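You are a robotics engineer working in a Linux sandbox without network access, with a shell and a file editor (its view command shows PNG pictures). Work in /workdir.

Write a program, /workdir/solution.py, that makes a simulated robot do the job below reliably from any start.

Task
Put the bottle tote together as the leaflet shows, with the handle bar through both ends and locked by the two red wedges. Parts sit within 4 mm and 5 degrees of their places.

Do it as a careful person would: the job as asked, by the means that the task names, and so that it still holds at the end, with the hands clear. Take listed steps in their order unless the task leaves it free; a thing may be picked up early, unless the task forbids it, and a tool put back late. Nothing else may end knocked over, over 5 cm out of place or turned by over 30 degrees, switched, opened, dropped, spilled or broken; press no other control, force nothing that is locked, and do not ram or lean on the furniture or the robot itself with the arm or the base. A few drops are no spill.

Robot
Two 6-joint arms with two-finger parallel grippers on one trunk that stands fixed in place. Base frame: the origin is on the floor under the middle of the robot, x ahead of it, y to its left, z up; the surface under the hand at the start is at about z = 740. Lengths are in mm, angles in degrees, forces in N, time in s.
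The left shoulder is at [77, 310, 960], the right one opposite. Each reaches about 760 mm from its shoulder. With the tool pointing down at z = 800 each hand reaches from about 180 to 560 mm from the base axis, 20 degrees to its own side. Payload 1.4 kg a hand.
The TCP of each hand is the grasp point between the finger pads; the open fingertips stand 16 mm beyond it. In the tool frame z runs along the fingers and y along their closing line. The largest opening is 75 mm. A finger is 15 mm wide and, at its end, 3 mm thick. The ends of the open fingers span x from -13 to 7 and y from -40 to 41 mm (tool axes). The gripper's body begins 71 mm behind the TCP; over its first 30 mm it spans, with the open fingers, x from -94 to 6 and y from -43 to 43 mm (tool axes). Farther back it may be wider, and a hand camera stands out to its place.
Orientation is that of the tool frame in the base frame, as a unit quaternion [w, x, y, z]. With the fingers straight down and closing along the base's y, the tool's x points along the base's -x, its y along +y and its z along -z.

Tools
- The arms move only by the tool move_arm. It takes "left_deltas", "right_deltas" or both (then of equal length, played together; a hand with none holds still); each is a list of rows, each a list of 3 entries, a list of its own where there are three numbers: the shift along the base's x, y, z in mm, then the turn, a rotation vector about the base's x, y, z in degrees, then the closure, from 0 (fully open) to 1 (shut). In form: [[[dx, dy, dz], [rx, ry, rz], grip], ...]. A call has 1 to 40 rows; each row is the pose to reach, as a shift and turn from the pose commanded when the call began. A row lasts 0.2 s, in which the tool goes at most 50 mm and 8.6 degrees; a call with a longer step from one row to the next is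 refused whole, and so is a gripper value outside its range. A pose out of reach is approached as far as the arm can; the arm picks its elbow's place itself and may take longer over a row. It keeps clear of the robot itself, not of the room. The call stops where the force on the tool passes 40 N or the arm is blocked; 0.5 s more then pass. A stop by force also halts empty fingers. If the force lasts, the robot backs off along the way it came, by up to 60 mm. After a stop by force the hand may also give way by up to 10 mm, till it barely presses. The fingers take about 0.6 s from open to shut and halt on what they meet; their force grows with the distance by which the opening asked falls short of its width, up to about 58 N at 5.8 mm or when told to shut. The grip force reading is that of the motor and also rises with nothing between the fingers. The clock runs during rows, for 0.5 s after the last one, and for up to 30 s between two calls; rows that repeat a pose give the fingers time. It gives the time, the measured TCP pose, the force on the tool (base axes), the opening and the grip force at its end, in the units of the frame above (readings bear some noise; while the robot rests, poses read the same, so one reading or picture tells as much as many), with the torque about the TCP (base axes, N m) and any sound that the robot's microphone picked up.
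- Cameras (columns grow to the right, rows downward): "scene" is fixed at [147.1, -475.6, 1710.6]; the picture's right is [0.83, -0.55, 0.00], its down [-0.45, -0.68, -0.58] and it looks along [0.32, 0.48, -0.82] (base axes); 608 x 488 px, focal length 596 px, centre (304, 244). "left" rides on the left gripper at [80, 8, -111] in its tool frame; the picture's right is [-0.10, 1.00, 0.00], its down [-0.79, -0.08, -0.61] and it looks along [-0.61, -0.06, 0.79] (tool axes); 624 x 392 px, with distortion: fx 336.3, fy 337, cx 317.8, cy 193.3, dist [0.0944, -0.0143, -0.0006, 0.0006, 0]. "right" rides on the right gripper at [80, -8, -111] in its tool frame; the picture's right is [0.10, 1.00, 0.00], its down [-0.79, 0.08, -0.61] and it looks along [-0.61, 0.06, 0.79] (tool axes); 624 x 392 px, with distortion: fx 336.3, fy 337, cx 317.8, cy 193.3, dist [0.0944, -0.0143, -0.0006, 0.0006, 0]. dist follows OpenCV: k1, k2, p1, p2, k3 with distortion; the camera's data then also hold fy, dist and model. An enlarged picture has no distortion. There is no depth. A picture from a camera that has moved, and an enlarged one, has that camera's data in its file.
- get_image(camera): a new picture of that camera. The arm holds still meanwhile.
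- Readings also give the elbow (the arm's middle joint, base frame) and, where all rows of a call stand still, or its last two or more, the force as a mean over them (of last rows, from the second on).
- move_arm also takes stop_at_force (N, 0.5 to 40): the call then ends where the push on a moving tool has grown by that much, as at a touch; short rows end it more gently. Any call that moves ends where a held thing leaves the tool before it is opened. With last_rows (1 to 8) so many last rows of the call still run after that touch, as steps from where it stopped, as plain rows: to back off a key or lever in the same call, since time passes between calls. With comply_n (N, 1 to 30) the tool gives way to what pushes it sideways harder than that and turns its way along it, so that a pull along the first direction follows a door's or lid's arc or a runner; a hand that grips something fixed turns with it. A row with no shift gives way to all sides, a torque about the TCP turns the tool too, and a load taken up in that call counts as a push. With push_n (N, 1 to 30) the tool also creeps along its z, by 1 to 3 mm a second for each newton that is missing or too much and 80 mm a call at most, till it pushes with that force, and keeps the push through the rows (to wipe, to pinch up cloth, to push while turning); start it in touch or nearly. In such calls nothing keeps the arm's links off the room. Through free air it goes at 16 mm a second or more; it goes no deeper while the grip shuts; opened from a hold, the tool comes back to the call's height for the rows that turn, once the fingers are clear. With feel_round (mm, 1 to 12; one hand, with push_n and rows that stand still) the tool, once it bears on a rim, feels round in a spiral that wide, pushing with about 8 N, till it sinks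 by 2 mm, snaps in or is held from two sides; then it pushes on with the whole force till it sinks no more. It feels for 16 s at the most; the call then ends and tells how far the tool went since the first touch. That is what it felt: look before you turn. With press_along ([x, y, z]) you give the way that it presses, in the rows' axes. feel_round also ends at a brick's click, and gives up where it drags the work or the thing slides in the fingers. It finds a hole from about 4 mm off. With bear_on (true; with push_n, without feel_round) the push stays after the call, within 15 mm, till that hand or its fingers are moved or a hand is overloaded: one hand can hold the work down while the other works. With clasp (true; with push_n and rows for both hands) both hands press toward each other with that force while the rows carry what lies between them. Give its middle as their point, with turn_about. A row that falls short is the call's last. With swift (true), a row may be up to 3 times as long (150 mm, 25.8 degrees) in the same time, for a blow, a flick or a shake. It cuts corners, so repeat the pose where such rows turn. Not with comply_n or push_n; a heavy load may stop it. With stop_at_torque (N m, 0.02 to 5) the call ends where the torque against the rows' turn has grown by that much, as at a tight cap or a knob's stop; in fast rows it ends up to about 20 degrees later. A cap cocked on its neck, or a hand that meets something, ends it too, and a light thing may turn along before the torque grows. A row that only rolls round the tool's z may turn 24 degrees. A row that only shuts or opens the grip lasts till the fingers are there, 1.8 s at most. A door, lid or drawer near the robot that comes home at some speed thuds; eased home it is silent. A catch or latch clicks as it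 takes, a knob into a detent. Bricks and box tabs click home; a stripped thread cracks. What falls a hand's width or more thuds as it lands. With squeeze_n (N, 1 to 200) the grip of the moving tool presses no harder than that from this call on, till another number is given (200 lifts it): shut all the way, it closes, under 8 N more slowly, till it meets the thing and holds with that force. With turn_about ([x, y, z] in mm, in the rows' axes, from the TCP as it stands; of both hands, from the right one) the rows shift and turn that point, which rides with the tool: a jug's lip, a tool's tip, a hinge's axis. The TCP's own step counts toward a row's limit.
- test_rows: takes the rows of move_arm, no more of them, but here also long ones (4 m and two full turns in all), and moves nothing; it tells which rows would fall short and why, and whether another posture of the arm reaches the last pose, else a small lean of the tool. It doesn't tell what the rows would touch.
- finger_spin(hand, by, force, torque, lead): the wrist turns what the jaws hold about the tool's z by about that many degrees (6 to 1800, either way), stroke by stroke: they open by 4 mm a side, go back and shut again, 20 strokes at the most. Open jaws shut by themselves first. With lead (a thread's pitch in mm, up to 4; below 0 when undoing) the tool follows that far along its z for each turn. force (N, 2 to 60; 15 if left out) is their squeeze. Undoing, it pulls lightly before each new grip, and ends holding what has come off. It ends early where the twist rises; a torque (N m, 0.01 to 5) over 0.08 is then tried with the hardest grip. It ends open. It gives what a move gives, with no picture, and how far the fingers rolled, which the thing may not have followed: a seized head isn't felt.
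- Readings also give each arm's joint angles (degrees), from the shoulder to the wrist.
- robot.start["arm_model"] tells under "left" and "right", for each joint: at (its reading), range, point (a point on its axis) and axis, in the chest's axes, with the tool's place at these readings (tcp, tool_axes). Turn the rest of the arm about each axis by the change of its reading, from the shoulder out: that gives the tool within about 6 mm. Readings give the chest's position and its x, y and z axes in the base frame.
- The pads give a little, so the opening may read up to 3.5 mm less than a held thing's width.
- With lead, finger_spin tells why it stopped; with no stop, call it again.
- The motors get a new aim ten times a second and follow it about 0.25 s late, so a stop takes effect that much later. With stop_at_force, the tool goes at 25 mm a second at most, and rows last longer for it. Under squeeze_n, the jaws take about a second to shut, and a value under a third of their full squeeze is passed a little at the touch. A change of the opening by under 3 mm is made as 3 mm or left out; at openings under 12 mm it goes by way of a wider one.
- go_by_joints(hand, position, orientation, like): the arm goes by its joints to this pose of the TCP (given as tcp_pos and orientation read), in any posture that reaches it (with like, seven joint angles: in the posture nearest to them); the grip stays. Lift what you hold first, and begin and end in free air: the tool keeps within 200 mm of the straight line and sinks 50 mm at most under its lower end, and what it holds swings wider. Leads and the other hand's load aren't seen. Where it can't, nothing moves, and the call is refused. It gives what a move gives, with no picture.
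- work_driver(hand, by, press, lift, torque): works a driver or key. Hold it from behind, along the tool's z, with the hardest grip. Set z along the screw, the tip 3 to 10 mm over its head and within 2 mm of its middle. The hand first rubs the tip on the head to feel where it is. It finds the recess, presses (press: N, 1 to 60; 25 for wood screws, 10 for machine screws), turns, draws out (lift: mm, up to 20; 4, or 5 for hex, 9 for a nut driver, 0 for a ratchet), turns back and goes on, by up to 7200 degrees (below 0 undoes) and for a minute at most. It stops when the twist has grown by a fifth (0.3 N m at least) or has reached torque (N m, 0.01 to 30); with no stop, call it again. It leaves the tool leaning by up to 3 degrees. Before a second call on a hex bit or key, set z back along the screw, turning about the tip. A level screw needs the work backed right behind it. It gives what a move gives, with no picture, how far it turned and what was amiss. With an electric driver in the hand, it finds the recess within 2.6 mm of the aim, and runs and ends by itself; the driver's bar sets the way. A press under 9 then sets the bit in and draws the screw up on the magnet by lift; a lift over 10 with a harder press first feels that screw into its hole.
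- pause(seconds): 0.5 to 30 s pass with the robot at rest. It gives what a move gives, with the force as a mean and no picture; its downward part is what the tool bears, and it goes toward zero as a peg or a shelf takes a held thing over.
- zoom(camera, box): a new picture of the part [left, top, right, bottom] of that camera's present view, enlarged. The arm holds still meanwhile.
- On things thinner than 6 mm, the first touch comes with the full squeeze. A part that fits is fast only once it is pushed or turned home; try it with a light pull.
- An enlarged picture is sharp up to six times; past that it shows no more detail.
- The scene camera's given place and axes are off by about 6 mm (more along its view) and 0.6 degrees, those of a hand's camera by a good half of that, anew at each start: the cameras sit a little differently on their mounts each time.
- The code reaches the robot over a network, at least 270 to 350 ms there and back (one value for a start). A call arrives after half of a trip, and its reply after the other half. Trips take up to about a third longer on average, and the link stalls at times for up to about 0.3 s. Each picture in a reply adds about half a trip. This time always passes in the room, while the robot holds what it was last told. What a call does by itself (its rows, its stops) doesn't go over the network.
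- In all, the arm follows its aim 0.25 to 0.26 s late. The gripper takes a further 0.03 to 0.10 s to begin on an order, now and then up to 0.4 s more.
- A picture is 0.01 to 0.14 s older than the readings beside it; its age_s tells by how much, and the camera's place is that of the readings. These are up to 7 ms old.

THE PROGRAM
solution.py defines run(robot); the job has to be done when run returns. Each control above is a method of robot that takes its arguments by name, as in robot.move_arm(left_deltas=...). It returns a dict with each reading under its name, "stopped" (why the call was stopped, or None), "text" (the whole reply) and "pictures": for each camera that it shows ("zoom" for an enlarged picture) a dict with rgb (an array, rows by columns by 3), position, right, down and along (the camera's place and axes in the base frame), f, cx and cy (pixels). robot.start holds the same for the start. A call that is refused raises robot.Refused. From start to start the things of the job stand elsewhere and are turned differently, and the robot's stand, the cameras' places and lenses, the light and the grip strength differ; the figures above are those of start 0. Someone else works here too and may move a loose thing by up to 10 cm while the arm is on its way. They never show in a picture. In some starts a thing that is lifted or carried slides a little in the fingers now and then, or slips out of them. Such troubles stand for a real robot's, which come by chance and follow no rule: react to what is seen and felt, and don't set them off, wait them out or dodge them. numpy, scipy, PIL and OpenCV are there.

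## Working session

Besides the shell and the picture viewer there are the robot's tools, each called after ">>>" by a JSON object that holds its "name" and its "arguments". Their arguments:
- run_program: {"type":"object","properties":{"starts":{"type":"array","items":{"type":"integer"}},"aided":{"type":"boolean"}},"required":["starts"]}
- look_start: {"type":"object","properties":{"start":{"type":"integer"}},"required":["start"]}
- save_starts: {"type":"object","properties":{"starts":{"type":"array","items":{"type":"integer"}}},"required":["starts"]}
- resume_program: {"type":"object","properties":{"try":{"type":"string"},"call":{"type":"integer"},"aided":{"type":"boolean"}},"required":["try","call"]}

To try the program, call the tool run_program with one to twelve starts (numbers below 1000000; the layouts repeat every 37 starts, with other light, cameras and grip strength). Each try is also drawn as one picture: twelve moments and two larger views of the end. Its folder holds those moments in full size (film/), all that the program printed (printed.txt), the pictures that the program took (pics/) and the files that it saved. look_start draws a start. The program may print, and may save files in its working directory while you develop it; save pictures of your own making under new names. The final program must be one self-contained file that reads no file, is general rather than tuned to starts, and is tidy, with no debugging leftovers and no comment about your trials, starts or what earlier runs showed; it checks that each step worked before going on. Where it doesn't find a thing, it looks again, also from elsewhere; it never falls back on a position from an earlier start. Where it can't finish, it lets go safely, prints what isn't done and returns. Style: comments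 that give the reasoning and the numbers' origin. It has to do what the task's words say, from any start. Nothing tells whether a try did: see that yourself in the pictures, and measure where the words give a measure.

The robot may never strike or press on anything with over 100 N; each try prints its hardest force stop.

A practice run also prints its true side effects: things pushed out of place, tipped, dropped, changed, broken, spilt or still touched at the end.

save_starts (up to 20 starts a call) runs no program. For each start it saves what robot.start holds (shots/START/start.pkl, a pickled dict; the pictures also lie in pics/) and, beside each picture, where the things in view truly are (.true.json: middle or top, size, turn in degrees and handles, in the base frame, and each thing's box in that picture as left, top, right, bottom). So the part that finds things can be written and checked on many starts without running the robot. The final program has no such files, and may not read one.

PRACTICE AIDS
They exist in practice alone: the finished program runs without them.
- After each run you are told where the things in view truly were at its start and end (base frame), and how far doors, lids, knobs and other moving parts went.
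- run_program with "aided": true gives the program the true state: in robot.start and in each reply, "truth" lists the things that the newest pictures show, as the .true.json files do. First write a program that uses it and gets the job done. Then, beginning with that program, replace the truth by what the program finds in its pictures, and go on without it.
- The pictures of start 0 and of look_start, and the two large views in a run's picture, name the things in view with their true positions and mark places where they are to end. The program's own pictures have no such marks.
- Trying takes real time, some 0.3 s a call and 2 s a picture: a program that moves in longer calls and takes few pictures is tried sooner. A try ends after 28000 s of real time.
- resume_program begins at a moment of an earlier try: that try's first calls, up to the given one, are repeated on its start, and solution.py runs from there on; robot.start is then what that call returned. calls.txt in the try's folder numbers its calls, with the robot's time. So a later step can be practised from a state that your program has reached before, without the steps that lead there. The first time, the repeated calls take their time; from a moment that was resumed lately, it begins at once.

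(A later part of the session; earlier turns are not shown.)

```bash
cd /workdir && cat -n src/70_work.py
```

```text
     1	# ---------------------------------------------------------------------------
     2	# The work.
     3	# ---------------------------------------------------------------------------
     4	
     5	class Assembly(Bench):
     6	    def __init__(self, robot):
     7	        super().__init__(robot)
     8	        self.grasps = {}
     9	
    10	    # -- planning -------------------------------------------------------------
    11	
    12	    def ways_to_take(self, part):
    13	        """Straight up and, where the arm is too short for that, with the part rolled over by the closing fingers."""
    14	        without = self.obstacles(part)
    15	        obstacles, corners = (self.obstacles(), without), part.solid.corners
    16	        actions = []
    17	        for roll in (0, 7, -7, 14, -14, 21, -21, 28, -28, 35, -35):
    18	            T = moved(part.T, np.r_[0, 0, 0, roll * part.T[:3, 0]], part.centre)
    19	            T = shifted(T, Z * (apply(part.T, corners)[:, 2].min() - apply(T, corners)[:, 2].min()))
    20	            if roll and (part.solid not in (RAIL, BAR) or without.gap([(part.solid, shifted(T, 2 * Z))], 1) < -1):
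    21	                continue
    22	            lift = next((lift for lift in (25, 35, 50, 70, 100) if without.gap([(part.solid, shifted(T, lift * Z))], 12) >= 12), 130)
    23	            path = [shifted(T, Z * lift * share) for share in (0, 0.5, 1)]
    24	            actions.append(Action(part, path, obstacles, (22, 11), abs(roll) / 7))
    25	        return actions
    26	
    27	    def ways_to_put(self, job, part):
    28	        without, actions = self.obstacles(part), []
    29	        for way in [way for way in job.ways if way.holds(part)] or job.ways:
    30	            with_part = Obstacles(without.placed + [(job.solid, way.at(way.stop))])
    31	            path = [way.at(left) for left in way.stations(way.stop, way.start, 25)]
    32	            actions.append(Action(part, path, (with_part, without), (16, 9), way.cost, way))
    33	        return actions
    34	
    35	    def plan(self, job, parts, holder=None):
    36	        """The next grip towards the job's end: (grip,) to take a part up or put it in, or two and their meeting."""
    37	        if job.solid not in self.grasps:
    38	            self.grasps[job.solid] = Grasps.of(job.solid)
    39	        grasps, best = self.grasps[job.solid], (np.inf, None)
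    40	        for part in parts:
    41	            to_put = self.ways_to_put(job, part)
    42	            putting = [Options(arm, grasps, to_put) for arm in self.arms]
    43	            if holder:
    44	                held = Grasps(inv(part.local)[None], np.array([holder.opening + 1]), np.zeros(1))
    45	                grip = Options(holder, held, to_put, strict=False).grip(0)
    46	                best, taking = (grip.cost, (grip,)), []
    47	                firsts = [Grip(holder, grip.grasp, grip.width)]
    48	            else:
    49	                in_joint = any(way.holds(part) for way in job.ways)
    50	                to_take = [Action(part, [part.T], (self.obstacles(), self.obstacles(part)), (22, 11), 0)] if in_joint else self.ways_to_take(part)
    51	                taking = [Options(arm, grasps, to_take) for arm in self.arms]
    52	                for pair in zip(taking, putting):
    53	                    cost, grip = one_hand_plan(*pair, best[0])
    54	                    best = (cost, (grip,)) if grip else best
    55	            # Below this cost no relay could be cheaper; and a part in its joints is only pushed home.
    56	            if best[0] > HANDOVER_COST + (4 if holder else 8) and not any(way.holds(part) for way in job.ways):
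    57	                if not holder:
    58	                    firsts = [grip for options in taking for grip in options.shortlist(36)]
    59	                lasts = [grip for options in putting for grip in options.shortlist(12)]
    60	                plain = RANDOM.permutation(np.flatnonzero(grasps.costs < 0.3))[:16]
    61	                spares = [Grip(arm, grasps.poses[k], grasps.widths[k], 1) for arm in self.arms for k in plain]
    62	                cost, relay = relay_plan(job.solid, firsts, lasts, spares, self.obstacles(part), best[0])
    63	                best = (cost, relay if holder else relay[:1]) if relay else best
    64	        if np.isinf(best[0]):
    65	            raise Trouble(f"there is no grasp that gets the {job.name} to its place")
    66	        return best[1]
    67	
    68	    # -- taking ---------------------------------------------------------------
    69	
    70	    def in_fingers(self, arm, scale=1):
    71	        return doubt_about(arm.T, IN_FINGERS * scale ** 2, arm.load.centre)
    72	
    73	    def close_in(self, grip, part, hand, arms, spread):
    74	        """Grasp the part; hand is the tool's pose in its frame.  The open hand stands back from there."""
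    75	        arm, believed = grip.arm, part.T
    76	        around = ball(apply(part.T, hand[:3, 3]), 110)
    77	        if not self.shown(part, self.look(arms, around, {part: spread})):
    78	            part.T = believed
    79	            if not self.shown(part, self.look(arms, around, {part: 9 * spread})):
    80	                part.lost = part.parent is None
    81	                raise Trouble(f"the {part.name} isn't where it was")
    82	        if np.abs(misplacement(part, believed)).max() > 12:
    83	            raise Trouble(f"the {part.name} has moved")
    84	        hand = part.T @ hand
    85	        for by in (grip.back - 8, 12, 0, 0):
    86	            off = np.linalg.norm(step_between(arm.T, backed(hand, by))[:3])
    87	            if off > 1.2:
    88	                arm.slide([backed(hand, by)], pace=8, rest=1)
    89	                arm.allow_for_lag()
    90	        arm.move(opening=0, rest=3)
    91	        if not max(grip.width - 4.5, THINNEST) < arm.opening < grip.width + 2.5:
    92	            opening = arm.opening
    93	            self.withdraw(grip)
    94	            raise Trouble(f"the fingers shut to {opening:.0f} mm on a width of {grip.width:.0f} mm")
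    95	        part.T = arm.T @ inv(grip.grasp)
    96	        arm.hold(part)
    97	
    98	    def withdraw(self, grip, right_by=np.zeros(3)):
    99	        """Take the strain off the arm, open the fingers and draw them back.
   100	
   101	        right_by: the way that the barely open fingertips go first, to stand a leaning part upright."""
   102	        arm = grip.arm
   103	        if arm.load:
   104	            arm.let_go()
   105	        arm.lag = np.zeros(6)
   106	        arm.move([arm.angles], rest=1)
   107	        if np.linalg.norm(right_by) > 3:
   108	            arm.move(opening=grip.width + 7, rest=2)
   109	            # Swinging about the wrist takes no more reach.
   110	            wrist = arm.links(arm.angles)[3][:3, 3]
   111	            lever = arm.T[:3, 3] - wrist
   112	            arm.slide([moved(arm.T, np.r_[0, 0, 0, np.degrees(np.cross(lever, right_by) / (lever @ lever))], wrist)], pace=3, rest=2)
   113	        arm.move(opening=grip.opening, rest=2)
   114	        clear = next((by for by in np.arange(grip.back, 0, -8) if leeway(arm.angles_for(backed(arm.T, by))) > 0), 0)
   115	        arm.slide([backed(arm.T, clear)], pace=8, rest=1)
   116	
   117	    def take_up(self, grip):
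   118	        arm, action, part = grip.arm, grip.action, grip.action.part
   119	        self.park(self.other(arm))
   120	        hand = action.path[0] @ grip.grasp
   121	        self.travel(arm, arm.angles_for(backed(hand, grip.back)), grip.opening)
   122	        self.close_in(grip, part, inv(part.T) @ hand, [arm], LYING)
   123	        arm.slide([shifted(arm.T, action.path[-1][:3, 3] - action.path[0][:3, 3])], rest=1)
   124	
   125	    def hand_over(self, giver, taker, meeting):
   126	        part, giver, taker = giver.arm.load, giver.in_the_air(), taker.in_the_air()
   127	        self.park(taker.arm)
   128	        self.travel(giver.arm, giver.arm.angles_for(meeting @ giver.grasp))
   129	        self.travel(taker.arm, taker.arm.angles_for(backed(part.T @ taker.grasp)), taker.opening)
   130	        self.close_in(taker, part, taker.grasp, self.arms, self.in_fingers(giver.arm))
   131	        self.withdraw(giver)
   132	        self.park(giver.arm)
   133	
   134	    # -- putting in -----------------------------------------------------------
   135	
   136	    def mate(self, solid, point):
   137	        return min((body for body in [self.floor] + self.seated if body.solid is solid),
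   138	                   key=lambda body: np.linalg.norm(body.centre - point))
   139	
   140	    def drift(self, job):
   141	        """The shift and yaw that take the job's seat to where its mates really are."""
   142	        middle, rows, offsets = job.seats[0][:3, 3], [0.1 * np.eye(3)], [np.zeros(3)]
   143	        for solid, point, axes in job.joints:
   144	            mate = self.mate(solid, point)
   145	            seats = next((other.seats for other in self.jobs if other.part is mate), [np.eye(4)])
   146	            seat = max(seats, key=lambda seat: seat[:3, 0] @ mate.T[:3, 0])
   147	            offset = apply(mate.T @ inv(seat), point) - point
   148	            rows.append([[*axis[:2], np.radians(np.cross(point - middle, axis)[2])] for axis in axes])
   149	            offsets.append(np.dot(axes, offset))
   150	        x, y, yaw = np.linalg.lstsq(np.vstack(rows), np.concatenate(offsets), rcond=None)[0]
   151	        return moved(np.eye(4), np.array([x, y, 0, 0, 0, yaw]), middle)
   152	
   153	    def put_in(self, job, grip):
   154	        arm, way, part = grip.arm, grip.action.way, grip.arm.load
   155	        if not way.holds(part):
   156	            self.park(self.other(arm))
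   157	            self.travel(arm, arm.angles_for(way.at(way.start) @ grip.grasp))
   158	        insertion = Insertion(self, job, arm, way)
   159	        try:
   160	            insertion.run()
   161	        except Trouble:
   162	            if arm.load:
   163	                insertion.advance(way.start)
   164	            raise
   165	        seat, across = self.drift(job) @ way.seat, arm.T[:3, 1]
   166	        pinched = apply(inv(part.local), 10 * Z)
   167	        self.withdraw(grip, across * (across @ (apply(seat, pinched) - apply(part.T, pinched))))
   168	        fit = self.look(insertion.arms, insertion.around(0), {part: doubt((1.5, 1.5, 1 + way.stop), 2)})
   169	        part.lost = not (self.shown(part, fit) and self.sits(part, job))
   170	        # The parts before it may have been disturbed.
   171	        for other in self.jobs:
   172	            if other.part and not self.sits(other.part, other):
   173	                other.part.lost = True
   174	
   175	    def sits(self, part, job):
   176	        """Within 3 mm and 3.5 degrees, which leaves some of the 4 and 5 allowed for what the pictures may be off."""
   177	        step = self.to_seat(part, job)
   178	        return np.linalg.norm(step[:3]) < 3 and np.linalg.norm(step[3:]) < 3.5
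   179	
   180	    def take_stock(self):
   181	        """Find what is lost and tick off what is in its place; the first job that isn't done, if any."""
   182	        for part in self.parts:
   183	            if part.lost:
   184	                self.find(part)
   185	        for job in self.jobs:
   186	            job.part = next((part for part in self.parts if part.solid is job.solid and part.parent is None and self.sits(part, job)), None)
   187	        holder = next((arm for arm in self.arms if arm.load), None)
   188	        return next((job for job in self.jobs if not job.part and (not holder or holder.load.solid is job.solid)), None), holder
   189	
   190	    def step(self, job, holder):
   191	        """Take up, pass on or put in a part for the job."""
   192	        if holder:
   193	            plan = self.plan(job, [holder.load], holder)
   194	            return self.put_in(job, *plan) if len(plan) == 1 else self.hand_over(*plan)
   195	        loose = [part for part in self.parts if part.solid is job.solid and part not in self.seated]
   196	        in_joint = [part for part in loose if any(way.holds(part) for way in job.ways)]
   197	        self.take_up(*self.plan(job, in_joint or loose))
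   198	
   199	    def assemble(self):
   200	        self.survey()
   201	        tries = Counter()
   202	        while True:
   203	            job, holder = self.take_stock()
   204	            if not job:
   205	                return
   206	            tries[job] += 1
   207	            if tries[job] > 14:  # a job takes two to four steps
   208	                raise Trouble(f"the {job.name} couldn't be put in")
   209	            try:
   210	                self.step(job, holder)
   211	            except Trouble as trouble:
   212	                print(trouble)
   213	
   214	
   215	class Insertion:
   216	    """Takes a held part along its way, looking after every step.
   217	
   218	    Each small move ends about 0.5 mm off by chance, and the joints allow 0.75 mm.  So the part is lined up
   219	    just before each gate and tried; where it doesn't pass, it is lifted and tried again.  It is never dragged,
   220	    as the parts that it meets stand loose.  The arm is so soft that a miss presses with 1 or 2 N only."""
   221	
   222	    def __init__(self, assembly, job, arm, way):
   223	        self.assembly, self.job, self.arm, self.way, self.part = assembly, job, arm, way, arm.load
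   224	        self.mates = list({assembly.mate(solid, point) for solid, point, _ in job.joints} - {assembly.floor})
   225	        self.arms, self.watched = [arm], None  # those whose cameras look on, and the gate that they are set for
   226	        self.misses, self.beyond = 0, 0
   227	
   228	    def around(self, left):
   229	        """Points that take in the joints that the part is in or about to enter, and as much of it as is near them."""
   230	        joints = np.array([point for _, point, _ in self.job.joints], float)
   231	        gaps = self.part.solid.distance(apply(inv(self.way.at(left)), joints))
   232	        joints = joints[gaps < gaps.min() + 80]
   233	        corners, middle = apply(self.way.at(left), self.part.solid.corners), joints.mean(0)
   234	        return np.vstack([ball(point, 45) for point in joints] + [middle + np.clip(corners - middle, -110, 110)])
   235	
   236	    def goal(self, left):
   237	        return self.assembly.drift(self.job) @ self.way.at(left)
   238	
   239	    @property
   240	    def left(self):
   241	        """The distance that the part's most backward corner still has to go."""
   242	        about = -misplacement(self.part, self.goal(0)).mean(0) @ self.way.heading
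   243	        return about - (misplacement(self.part, self.goal(about)) @ self.way.heading).min()
   244	
   245	    @property
   246	    def lean(self):
   247	        """How far the mates have been pushed along the way."""
   248	        return (self.goal(0) - self.assembly.floor.T @ self.way.at(0))[:3, 3] @ self.way.heading
   249	
   250	    @property
   251	    def astray(self):
   252	        """How far to the side of its way the part's leading end is."""
   253	        heading, off = self.way.heading, misplacement(self.part, self.goal(self.left))
   254	        ahead = apply(self.part.T, self.part.solid.corners) @ heading
   255	        return np.abs((off - np.outer(off @ heading, heading))[ahead > ahead.max() - 22]).max()
   256	
   257	    def measure(self, scale=0.4):
   258	        assembly, believed = self.assembly, self.part.local
   259	        for scale in (scale, 3):
   260	            self.part.local = believed
   261	            fit = assembly.look(self.arms, self.around(self.left), {self.part: assembly.in_fingers(self.arm, scale)})
   262	            if assembly.shown(self.part, fit):
   263	                return
   264	        self.part.local = believed
   265	        raise Trouble(f"the {self.job.name} can't be made out in the hand")
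   266	
   267	    def advance(self, *stops, aside=np.zeros(3)):
   268	        """Go along the way till these distances are left, one after another."""
   269	        stations = [self.left]
   270	        for stop in stops:
   271	            stations += self.way.stations(stations[-1], stop, 5 if abs(stations[-1] - stop) > 15 else 2)[1:]
   272	        self.arm.slide([shifted(self.goal(left), aside) @ inv(self.part.local) for left in stations[1:]], rest=1)
   273	
   274	    def scatter(self):
   275	        """After a few misses the pictures are suspect, and the aim is scattered more and more."""
   276	        return np.cross(self.way.heading, RANDOM.normal(size=3)) * min(0.12 * self.misses, 1.2)
   277	
   278	    def post_watcher(self, gate):
   279	        way, arm = self.way, self.arm
   280	
   281	        def angles(left, by=0):
   282	            return arm.angles_for(backed(way.at(left) @ inv(self.part.local), by))
   283	
   284	        sweep = [angles(left) for left in way.stations(way.start, way.stop, 40)] + [angles(way.stop, BACK)]
   285	        if leeway(angles(gate + 3)) > -5:
   286	            self.arms = [arm] + self.assembly.post_watcher(arm, [row for row in sweep if leeway(row) > -5], angles(gate + 3),
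   287	                                                           self.around(gate).mean(0), self.mates)
   288	        self.watched = gate
   289	
   290	    def circle(self, gate):
   291	        """The floor stands firm in its frame, so a part may bear on it lightly and circle till it drops in."""
   292	        share = np.linspace(0, 1, 34)
   293	        radius = min(1.5 + 0.25 * self.misses, 3) * np.sin(np.pi * share)
   294	        asides = radius[:, None] * np.c_[np.cos(25 * share), np.sin(25 * share), 0 * share]
   295	        lefts = gate + np.interp(share, (0, 0.12, 0.85, 1), (2, -2, -4, -6))
   296	        self.arm.slide([shifted(self.goal(left), aside) @ inv(self.part.local) for left, aside in zip(lefts, asides)], rest=1)
   297	
   298	    def try_gate(self, gate):
   299	        """Try up to three times, by the readings alone, to get 6 mm past a gate; else end 3 mm before it."""
   300	        for _ in range(3):
   301	            if self.astray > 1.5 or self.left < gate + 1.5:
   302	                self.advance(gate + 3)
   303	            if self.mates:
   304	                self.advance(gate + 2, gate - 6, aside=self.scatter())
   305	            else:
   306	                self.circle(gate)
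   307	            if self.left < gate - 2.5:
   308	                return
   309	            self.misses += 1
   310	        self.advance(gate + 3)
   311	
   312	    def push_home(self):
   313	        """Push a little beyond the stop; whether the part is there.  The more pushes it has withstood, the
   314	        more of what seems to be left is put down to the pictures."""
   315	        stop = self.way.stop
   316	        if self.misses and self.left > stop + 3:
   317	            self.advance(self.left + 3)
   318	        self.advance(stop - min(3 + self.misses, 7), aside=self.scatter())
   319	        self.measure()
   320	        self.misses += 1
   321	        return self.left < stop + min(1 + 0.75 * self.misses, 3.25)
   322	
   323	    def centre(self):
   324	        """Bring the bar a step nearer to lying evenly in upright ends; whether it does.
   325	
   326	        The least friction takes the ends' tops along by some 7 mm.  So the bar is first centred in the leaning
   327	        ends and then drawn back together with them."""
   328	        if abs(self.left) > 1:
   329	            self.beyond = np.clip(self.beyond + self.left, -8, 8) if self.misses else 0
   330	            self.advance(-self.beyond)
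   331	            self.misses += 1
   332	        else:
   333	            self.advance(self.lean)
   334	            self.beyond, self.misses = 0, 0
   335	        self.measure()
   336	        return abs(self.left) < 1 and abs(self.lean) < 1.5
   337	
   338	    def run(self):
   339	        way, stage = self.way, None
   340	        self.post_watcher(way.gates[-1] if self.left < way.gates[-1] + 100 else way.gates[0])
   341	        self.measure(1.5)
   342	        for _ in range(30):
   343	            left = self.left
   344	            gate = next((gate for gate in way.gates if gate < left + 2.5), None)
   345	            self.misses, stage = self.misses if gate == stage else 0, gate
   346	            if gate is None:
   347	                if self.push_home() if way.bottoms else self.centre():
   348	                    return
   349	                continue
   350	            if abs(gate - self.watched) > 100:
   351	                self.post_watcher(gate)
   352	            if left > gate + 10:
   353	                self.advance(max(gate + 5, left - 50))
   354	                self.arm.allow_for_lag()
   355	            else:
   356	                self.try_gate(gate)
   357	            self.measure()
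   358	        raise Trouble(f"the {self.job.name} doesn't go in")
   359	
   360	
   361	def run(robot):
   362	    assembly = Assembly(robot)
   363	    try:
   364	        assembly.assemble()
   365	    except Trouble as trouble:
   366	        print(trouble)
   367	    for arm in assembly.arms:
   368	        assembly.park(arm)
```

```bash
cd /workdir && cat src/10_geom.py src/15_kit.py
```

```text
import copy
from collections import Counter
from contextlib import contextmanager
from functools import cached_property

import cv2
import numpy as np
from numpy.linalg import inv
from scipy.linalg import block_diag, eigh
from scipy.sparse.csgraph import dijkstra
from scipy.spatial import ConvexHull
from scipy.spatial.transform import Rotation

# ---------------------------------------------------------------------------
# Poses and solids.  Lengths in mm, angles in degrees, poses as 4 x 4 matrices.
# ---------------------------------------------------------------------------

X, Y, Z = np.eye(3)
RANDOM = np.random.default_rng(0)


def unit(v):
    return v / np.maximum(np.linalg.norm(v, axis=-1, keepdims=True), 1e-12)


def pose(at=(0, 0, 0), turn=(0, 0, 0)):
    """A pose from a position and a rotation vector or matrix."""
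    T = np.eye(4)
    turn = np.asarray(turn, float)
    T[:3, :3] = turn if turn.ndim == 2 else Rotation.from_rotvec(turn, degrees=True).as_matrix()
    T[:3, 3] = at
    return T


def apply(T, points):
    return np.asarray(points, float) @ T[:3, :3].T + T[:3, 3]


def turn_of(T):
    return Rotation.from_matrix(T[:3, :3]).as_rotvec(degrees=True)


def moved(T, step, pivot=None):
    """T shifted by step[:3] and turned by step[3:] about pivot (its own origin by default)."""
    pivot = T[:3, 3] if pivot is None else np.asarray(pivot, float)
    return pose(pivot + step[:3], step[3:]) @ pose(-pivot) @ T


def shifted(T, by):
    return pose(by) @ T


def step_between(A, B, pivot=None):
    """The step for which moved(A, step, pivot) is B."""
    pivot = A[:3, 3] if pivot is None else np.asarray(pivot, float)
    D = B @ inv(A)
    return np.r_[apply(D, pivot) - pivot, turn_of(D)]


def between(A, B, count):
    """count evenly spaced poses on the straight way from A to B, B being the last."""
    step = step_between(A, B)
    return [moved(A, step * (k + 1) / count) for k in range(count)]


def box(xs, ys, zs):
    return np.array([(x, y, z) for x in xs for y in ys for z in zs], float)


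def slab(outline, thickness):
    """A convex outline in the x-z plane, made into a plate."""
    return np.array([(x, y, z) for x, z in outline for y in (-thickness / 2, thickness / 2)], float)


def both(*pieces, flip=(-1, 1, 1)):
    """The pieces and their mirror images."""
    return list(pieces) + [piece * flip for piece in pieces]


class Solid:
    """A union of convex pieces, each given by its corners, all of one material."""

    def __init__(self, pieces, material, outlined=True):
        self.pieces, self.material = pieces, material
        self.corners = np.vstack(pieces)
        self.centre = (self.corners.min(0) + self.corners.max(0)) / 2
        self.size = np.ptp(self.corners, axis=0)
        self.radius = np.linalg.norm(self.corners - self.centre, axis=1).max()
        faces = [np.unique(ConvexHull(piece).equations.round(6), axis=0) for piece in pieces]
        # Distances are reckoned from planes; those of a box around each piece keep them fair beyond sharp edges.
        boxes = [np.c_[np.r_[np.eye(3), -np.eye(3)], np.r_[-piece.max(0), piece.min(0)]].round(6) for piece in pieces]
        planes = [np.unique(np.vstack(pair) + 0.0, axis=0) for pair in zip(faces, boxes)]
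        most = max(map(len, planes))
        self.planes = np.array([np.vstack([p] + [p[:1]] * (most - len(p))) for p in planes])
        lines = [line for piece, f in zip(pieces, faces) for line in self._hull_edges(piece, f)]
        self.skin = np.unique(np.vstack([np.linspace(a, b, 2 + int(np.linalg.norm(b - a) / 9))
                                         for a, b, _ in lines]).round(1), axis=0)
        filling = self.centre + self.size * (RANDOM.random((3000, 3)) - 0.5)
        self.filling = filling[self.distance(filling) < -0.5]
        self.weight = self.size.prod() * len(self.filling) / len(filling) * 6e-6  # N, as wood of 0.6 g/cm3
        edges = [run for line in lines for run in self._creases(*line)] if outlined else []
        edges = np.unique(np.reshape(edges, (-1, 3, 3)).round(2), axis=0)
        self.edges, self.mitres = edges[:, :2], edges[:, 2]

    @staticmethod
    def _hull_edges(piece, faces):
        """Each edge's two ends and its mitre: how the edge would shift if both of its faces moved out by 1."""
        on = np.abs(piece @ faces[:, :3].T + faces[:, 3]) < 0.01
        piece, on = piece[on.sum(1) >= 3], on[on.sum(1) >= 3]
        return [[*sorted((piece[i], piece[j]), key=tuple), np.linalg.pinv(faces[on[i] & on[j], :3], 1e-3).sum(1)]
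                for i in range(len(piece)) for j in range(i)
                if (on[i] & on[j]).sum() >= 2 and np.abs(piece[i] - piece[j]).max() > 0.01]

    def _creases(self, a, b, mitre):
        """The stretches of a piece's edge that are edges of the whole solid, not seams in a face."""
        along = unit(b - a)
        u = unit(np.cross(along, (0.3, 0.5, 0.8)))
        angles = np.arange(24)[:, None] * np.pi / 12
        ring = 0.1 * (np.cos(angles) * u + np.sin(angles) * np.cross(along, u))
        stops = np.linspace(a, b, 2 + min(int(np.linalg.norm(b - a) * 2), 230))
        inside = (self.distance(((stops[1:] + stops[:-1]) / 2)[:, None] + ring) < 1e-4).sum(1)
        bounds = np.flatnonzero(np.diff(np.r_[0, ~np.isin(inside, (12, 24)), 0])).reshape(-1, 2)
        return [[*stops[run], mitre * (inside[run.sum() // 2] < 12)]  # a hollow edge has no mitre
                for run in bounds if np.linalg.norm(np.diff(stops[run], axis=0)) > 2]

    def distance(self, points):
        """How far points lie outside (at the least); negative inside."""
        heights = self.planes[..., :3] @ points.reshape(-1, 3).T + self.planes[..., 3:]
        return heights.max(1).min(0).reshape(points.shape[:-1])

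    def hit(self, origin, rays):
        """For each ray, the multiple of it at which it enters the solid, and the normal there."""
        normals = self.planes[..., :3]
        slope = (rays @ normals.reshape(-1, 3).T).reshape(len(rays), *normals.shape[:2]) + 1e-12
        reach = -(normals @ origin + self.planes[..., 3]) / slope
        entries = np.where(slope < 0, reach, -np.inf)
        enter, leave = entries.max(2), np.where(slope > 0, reach, np.inf).min(2)
        enter[(enter >= leave) | (enter <= 0)] = np.inf
        each, piece = np.arange(len(rays)), enter.argmin(1)
        return enter[each, piece], normals[piece, entries[each, piece].argmax(1)]


class Frame:
    """A pose in the world that may ride on another frame, as a held part rides on a hand."""

    def __init__(self, T=np.eye(4), parent=None, pivot=(0, 0, 0)):
        self.parent, self.local, self.pivot = parent, T, np.asarray(pivot, float)

    @property
    def T(self):
        return self.local if self.parent is None else self.parent.T @ self.local

    @T.setter
    def T(self, T):
        self.local = T if self.parent is None else inv(self.parent.T) @ T

    @property
    def centre(self):
        return apply(self.T, self.pivot)

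    def ride_on(self, parent):
        T = self.T
        self.parent = parent
        self.T = T

    def rides_on(self, other):
        return self is other or (self.parent is not None and self.parent.rides_on(other))


class Body(Frame):
    """A solid somewhere in the world."""

    def __init__(self, name, solid, T=np.eye(4), parent=None):
        super().__init__(T, parent, solid.centre)
        self.name, self.solid = name, solid
        self.lost = False  # whether its pose is in doubt, so that it has to be looked for


def cast(origin, rays, bodies):
    """What each ray meets first: depth, index of the body (-1: none) and normal."""
    depth, which, normal = np.full(len(rays), np.inf), np.full(len(rays), -1), np.zeros((len(rays), 3))
    directions = unit(rays)
    for index, body in enumerate(bodies):
        T = body.T
        to_body = apply(T, body.solid.centre) - origin
        near = np.flatnonzero(to_body @ to_body - (directions @ to_body) ** 2 < body.solid.radius ** 2)
        if len(near):
            reach, facing = body.solid.hit((origin - T[:3, 3]) @ T[:3, :3], rays[near] @ T[:3, :3])
            first = reach < depth[near]
            near = near[first]
            depth[near], which[near], normal[near] = reach[first], index, facing[first] @ T[:3, :3].T
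    return depth, which, normal


class Obstacles:
    """Solids at fixed poses, laid out for quick tests of how far other solids stay from them."""

    def __init__(self, placed):
        self.placed = placed
        most = max(solid.planes.shape[1] for solid, _ in placed)
        self.planes = np.concatenate([np.pad(solid.planes, ((0, 0), (0, most - solid.planes.shape[1]), (0, 0)), "edge")
                                      @ inv(T) for solid, T in placed])
        pieces = [apply(T, piece) for solid, T in placed for piece in solid.pieces]
        self.low, self.high = np.array([p.min(0) for p in pieces]), np.array([p.max(0) for p in pieces])
        self.skin = np.vstack([apply(T, solid.skin) for solid, T in placed]).T.copy()

    def gap(self, placed, enough):
        """The least distance of the placed solids from these, counted no farther than enough."""
        least = enough
        for solid, T in placed:
            corners = apply(T, solid.corners)
            low, high = corners.min(0) - least, corners.max(0) + least
            planes = self.planes[((self.low < high) & (self.high > low)).all(1)]
            if len(planes):
                planes = planes @ T
                least = min(least, (planes[..., :3] @ solid.skin.T + planes[..., 3:]).max(1).min())
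                near = self.skin[:, ((self.skin > low[:, None]) & (self.skin < high[:, None])).all(0)]
                if near.size:
                    least = min(least, solid.distance((near.T - T[:3, 3]) @ T[:3, :3]).min())
            if least < -3:
                break
        return least

    CELL, CORNER, CELLS = 3, np.array([-330, -600, -18]), np.array([250, 400, 100])  # a grid over the table

    @cached_property
    def _grid(self):
        grid = np.zeros(self.CELLS, bool)
        for planes, low, high in zip(self.planes, self.low, self.high):
            low, high = (np.clip(np.ceil((end - self.CORNER) / self.CELL), 0, self.CELLS).astype(int) for end in (low, high))
            cells = tuple(map(slice, low, high))
            x, y, z = (start + self.CELL * index for start, index in zip(self.CORNER, np.ogrid[cells]))
            grid[cells] |= np.all([a * x + b * y + c * z + d < 0 for a, b, c, d in planes], axis=0)
        return grid

    def contain(self, points):
        """A rough test for a great many points at once."""
        cells = np.clip(np.round((points - self.CORNER) / self.CELL), 0, self.CELLS - 1).astype(int)
        return self._grid[cells[..., 0], cells[..., 1], cells[..., 2]]


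# ---------------------------------------------------------------------------
# The kit, measured in enlarged pictures.  A part's x runs along it, its y
# through its thickness, and its origin is the middle of its lower edge.  The
# world's origin is on the board under the middle of the tote's floor, with
# axes like the robot's.  Every joint has 1.5 mm of play.
# ---------------------------------------------------------------------------

END = Solid([box((-55, 55), (-6, 6), (0, 8)), box((-85, 85), (-6, 6), (8, 68)),
             box((-62.25, 62.25), (-6, 6), (68, 88)), slab([(-50, 88), (50, 88), (28, 150), (-28, 150)], 12),
             slab([(-28, 174), (28, 174), (28, 179), (20, 187), (-20, 187), (-28, 179)], 12)]
            + both(box((73.75, 85), (-6, 6), (68, 88)), box((11, 28), (-6, 6), (150, 174))), "cherry")
LONG = Solid([box((-87, 87), (-4, 4), (0, 41))] + both(box((4.75, 87), (-4, 4), (41, 76))), "pine")
SHORT = Solid([box((-61.5, 61.5), (-4, 4), (34, 68))] + both(box((4.75, 61.5), (-4, 4), (0, 34))), "pine")
RAIL = Solid([box((-115, 115), (-5, 5), (20, 40)), box((-87.25, 87.25), (-5, 5), (0, 20))]
             + both(box((100.75, 115), (-5, 5), (0, 20))), "walnut")
BAR = Solid([box((-100, 100), (-10, 10), (0, 22))]
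            + both(np.vstack([box((113.5, 125), (-10, 10), (0, 22)), box((128,), (-7, 7), (3, 19))]),
                   *both(box((100, 113.5), (4.25, 10), (0, 22)), flip=(1, -1, 1))), "pine")
WEDGE = Solid([slab([(-11, 30), (11, 30), (11, 60), (7, 64), (-7, 64), (-11, 60)], 12),
               box((-3.5, 3.5), (-6, 6), (0, 30))], "red")

FLOOR = Solid([box((-85, 85), (-115, 115), (0, 10))]
              + both(box((-55.75, 55.75), (100.75, 115), (10, 18)), flip=(1, -1, 1))
              + both(box((55.75, 85), (-115, 115), (10, 18)), box((4.75, 55.75), (-87.25, 87.25), (10, 18))), "cherry")
BOARD = Solid([box((-105, 195), (-420, 420), (-15, 0))], "board")
TABLE = Solid([box((-330, 430), (-600, 600), (-45, -15))], "table", outlined=False)
# The leaflet's stand and the scrap pan behind the board, drawn large enough to hold them wherever they stand.
PROPS = Solid([np.vstack([box((220, 400), (-135, 355), (-15,)), box((355, 400), (-135, 355), (265,))]),
               box((210, 320), (-345, -195), (-15, 16))], None, outlined=False)

ALONG_Y = (0, 0, -90)
STORED = {"far end": (END, pose((-15, 255, 0))), "near end": (END, pose((-15, 320, 0))),
          "long divider": (LONG, pose((30, -280, 0), ALONG_Y)), "short divider": (SHORT, pose((-25, 190, 0))),
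          "rail 1": (RAIL, pose((-80, -280, 0), ALONG_Y)), "rail 2": (RAIL, pose((-25, -280, 0), ALONG_Y)),
          "bar": (BAR, pose((165, -280, 12), ALONG_Y)),
          "wedge 1": (WEDGE, pose((-70, 385, 3))), "wedge 2": (WEDGE, pose((0, 385, 3)))}


def holder(name):
    """The two strips between which a plate stands."""
    solid, T = STORED[name]
    inner = solid.size[1] / 2 + 1
    return [apply(T, strip) for strip in both(box((-45, 45), (inner, inner + 10), (0, 18)), flip=(1, -1, 1))]


HOLDERS = Solid([strip for name in list(STORED)[:6] for strip in holder(name)]
                + both(box((86, 101), (-60, 60), (0, 12))) + both(box((-50, 50), (116, 131), (0, 12)), flip=(1, -1, 1))
                + [box((143, 187), (y - 6, y + 6), (0, 12)) for y in (-210, -350)]
                + [box((-95, 25), (367, 403), (0, 33))], "oak")



THINNEST = 3.5  # the dividers are 8 mm thick and the opening may read 3.5 mm less: below this the hand is empty
```

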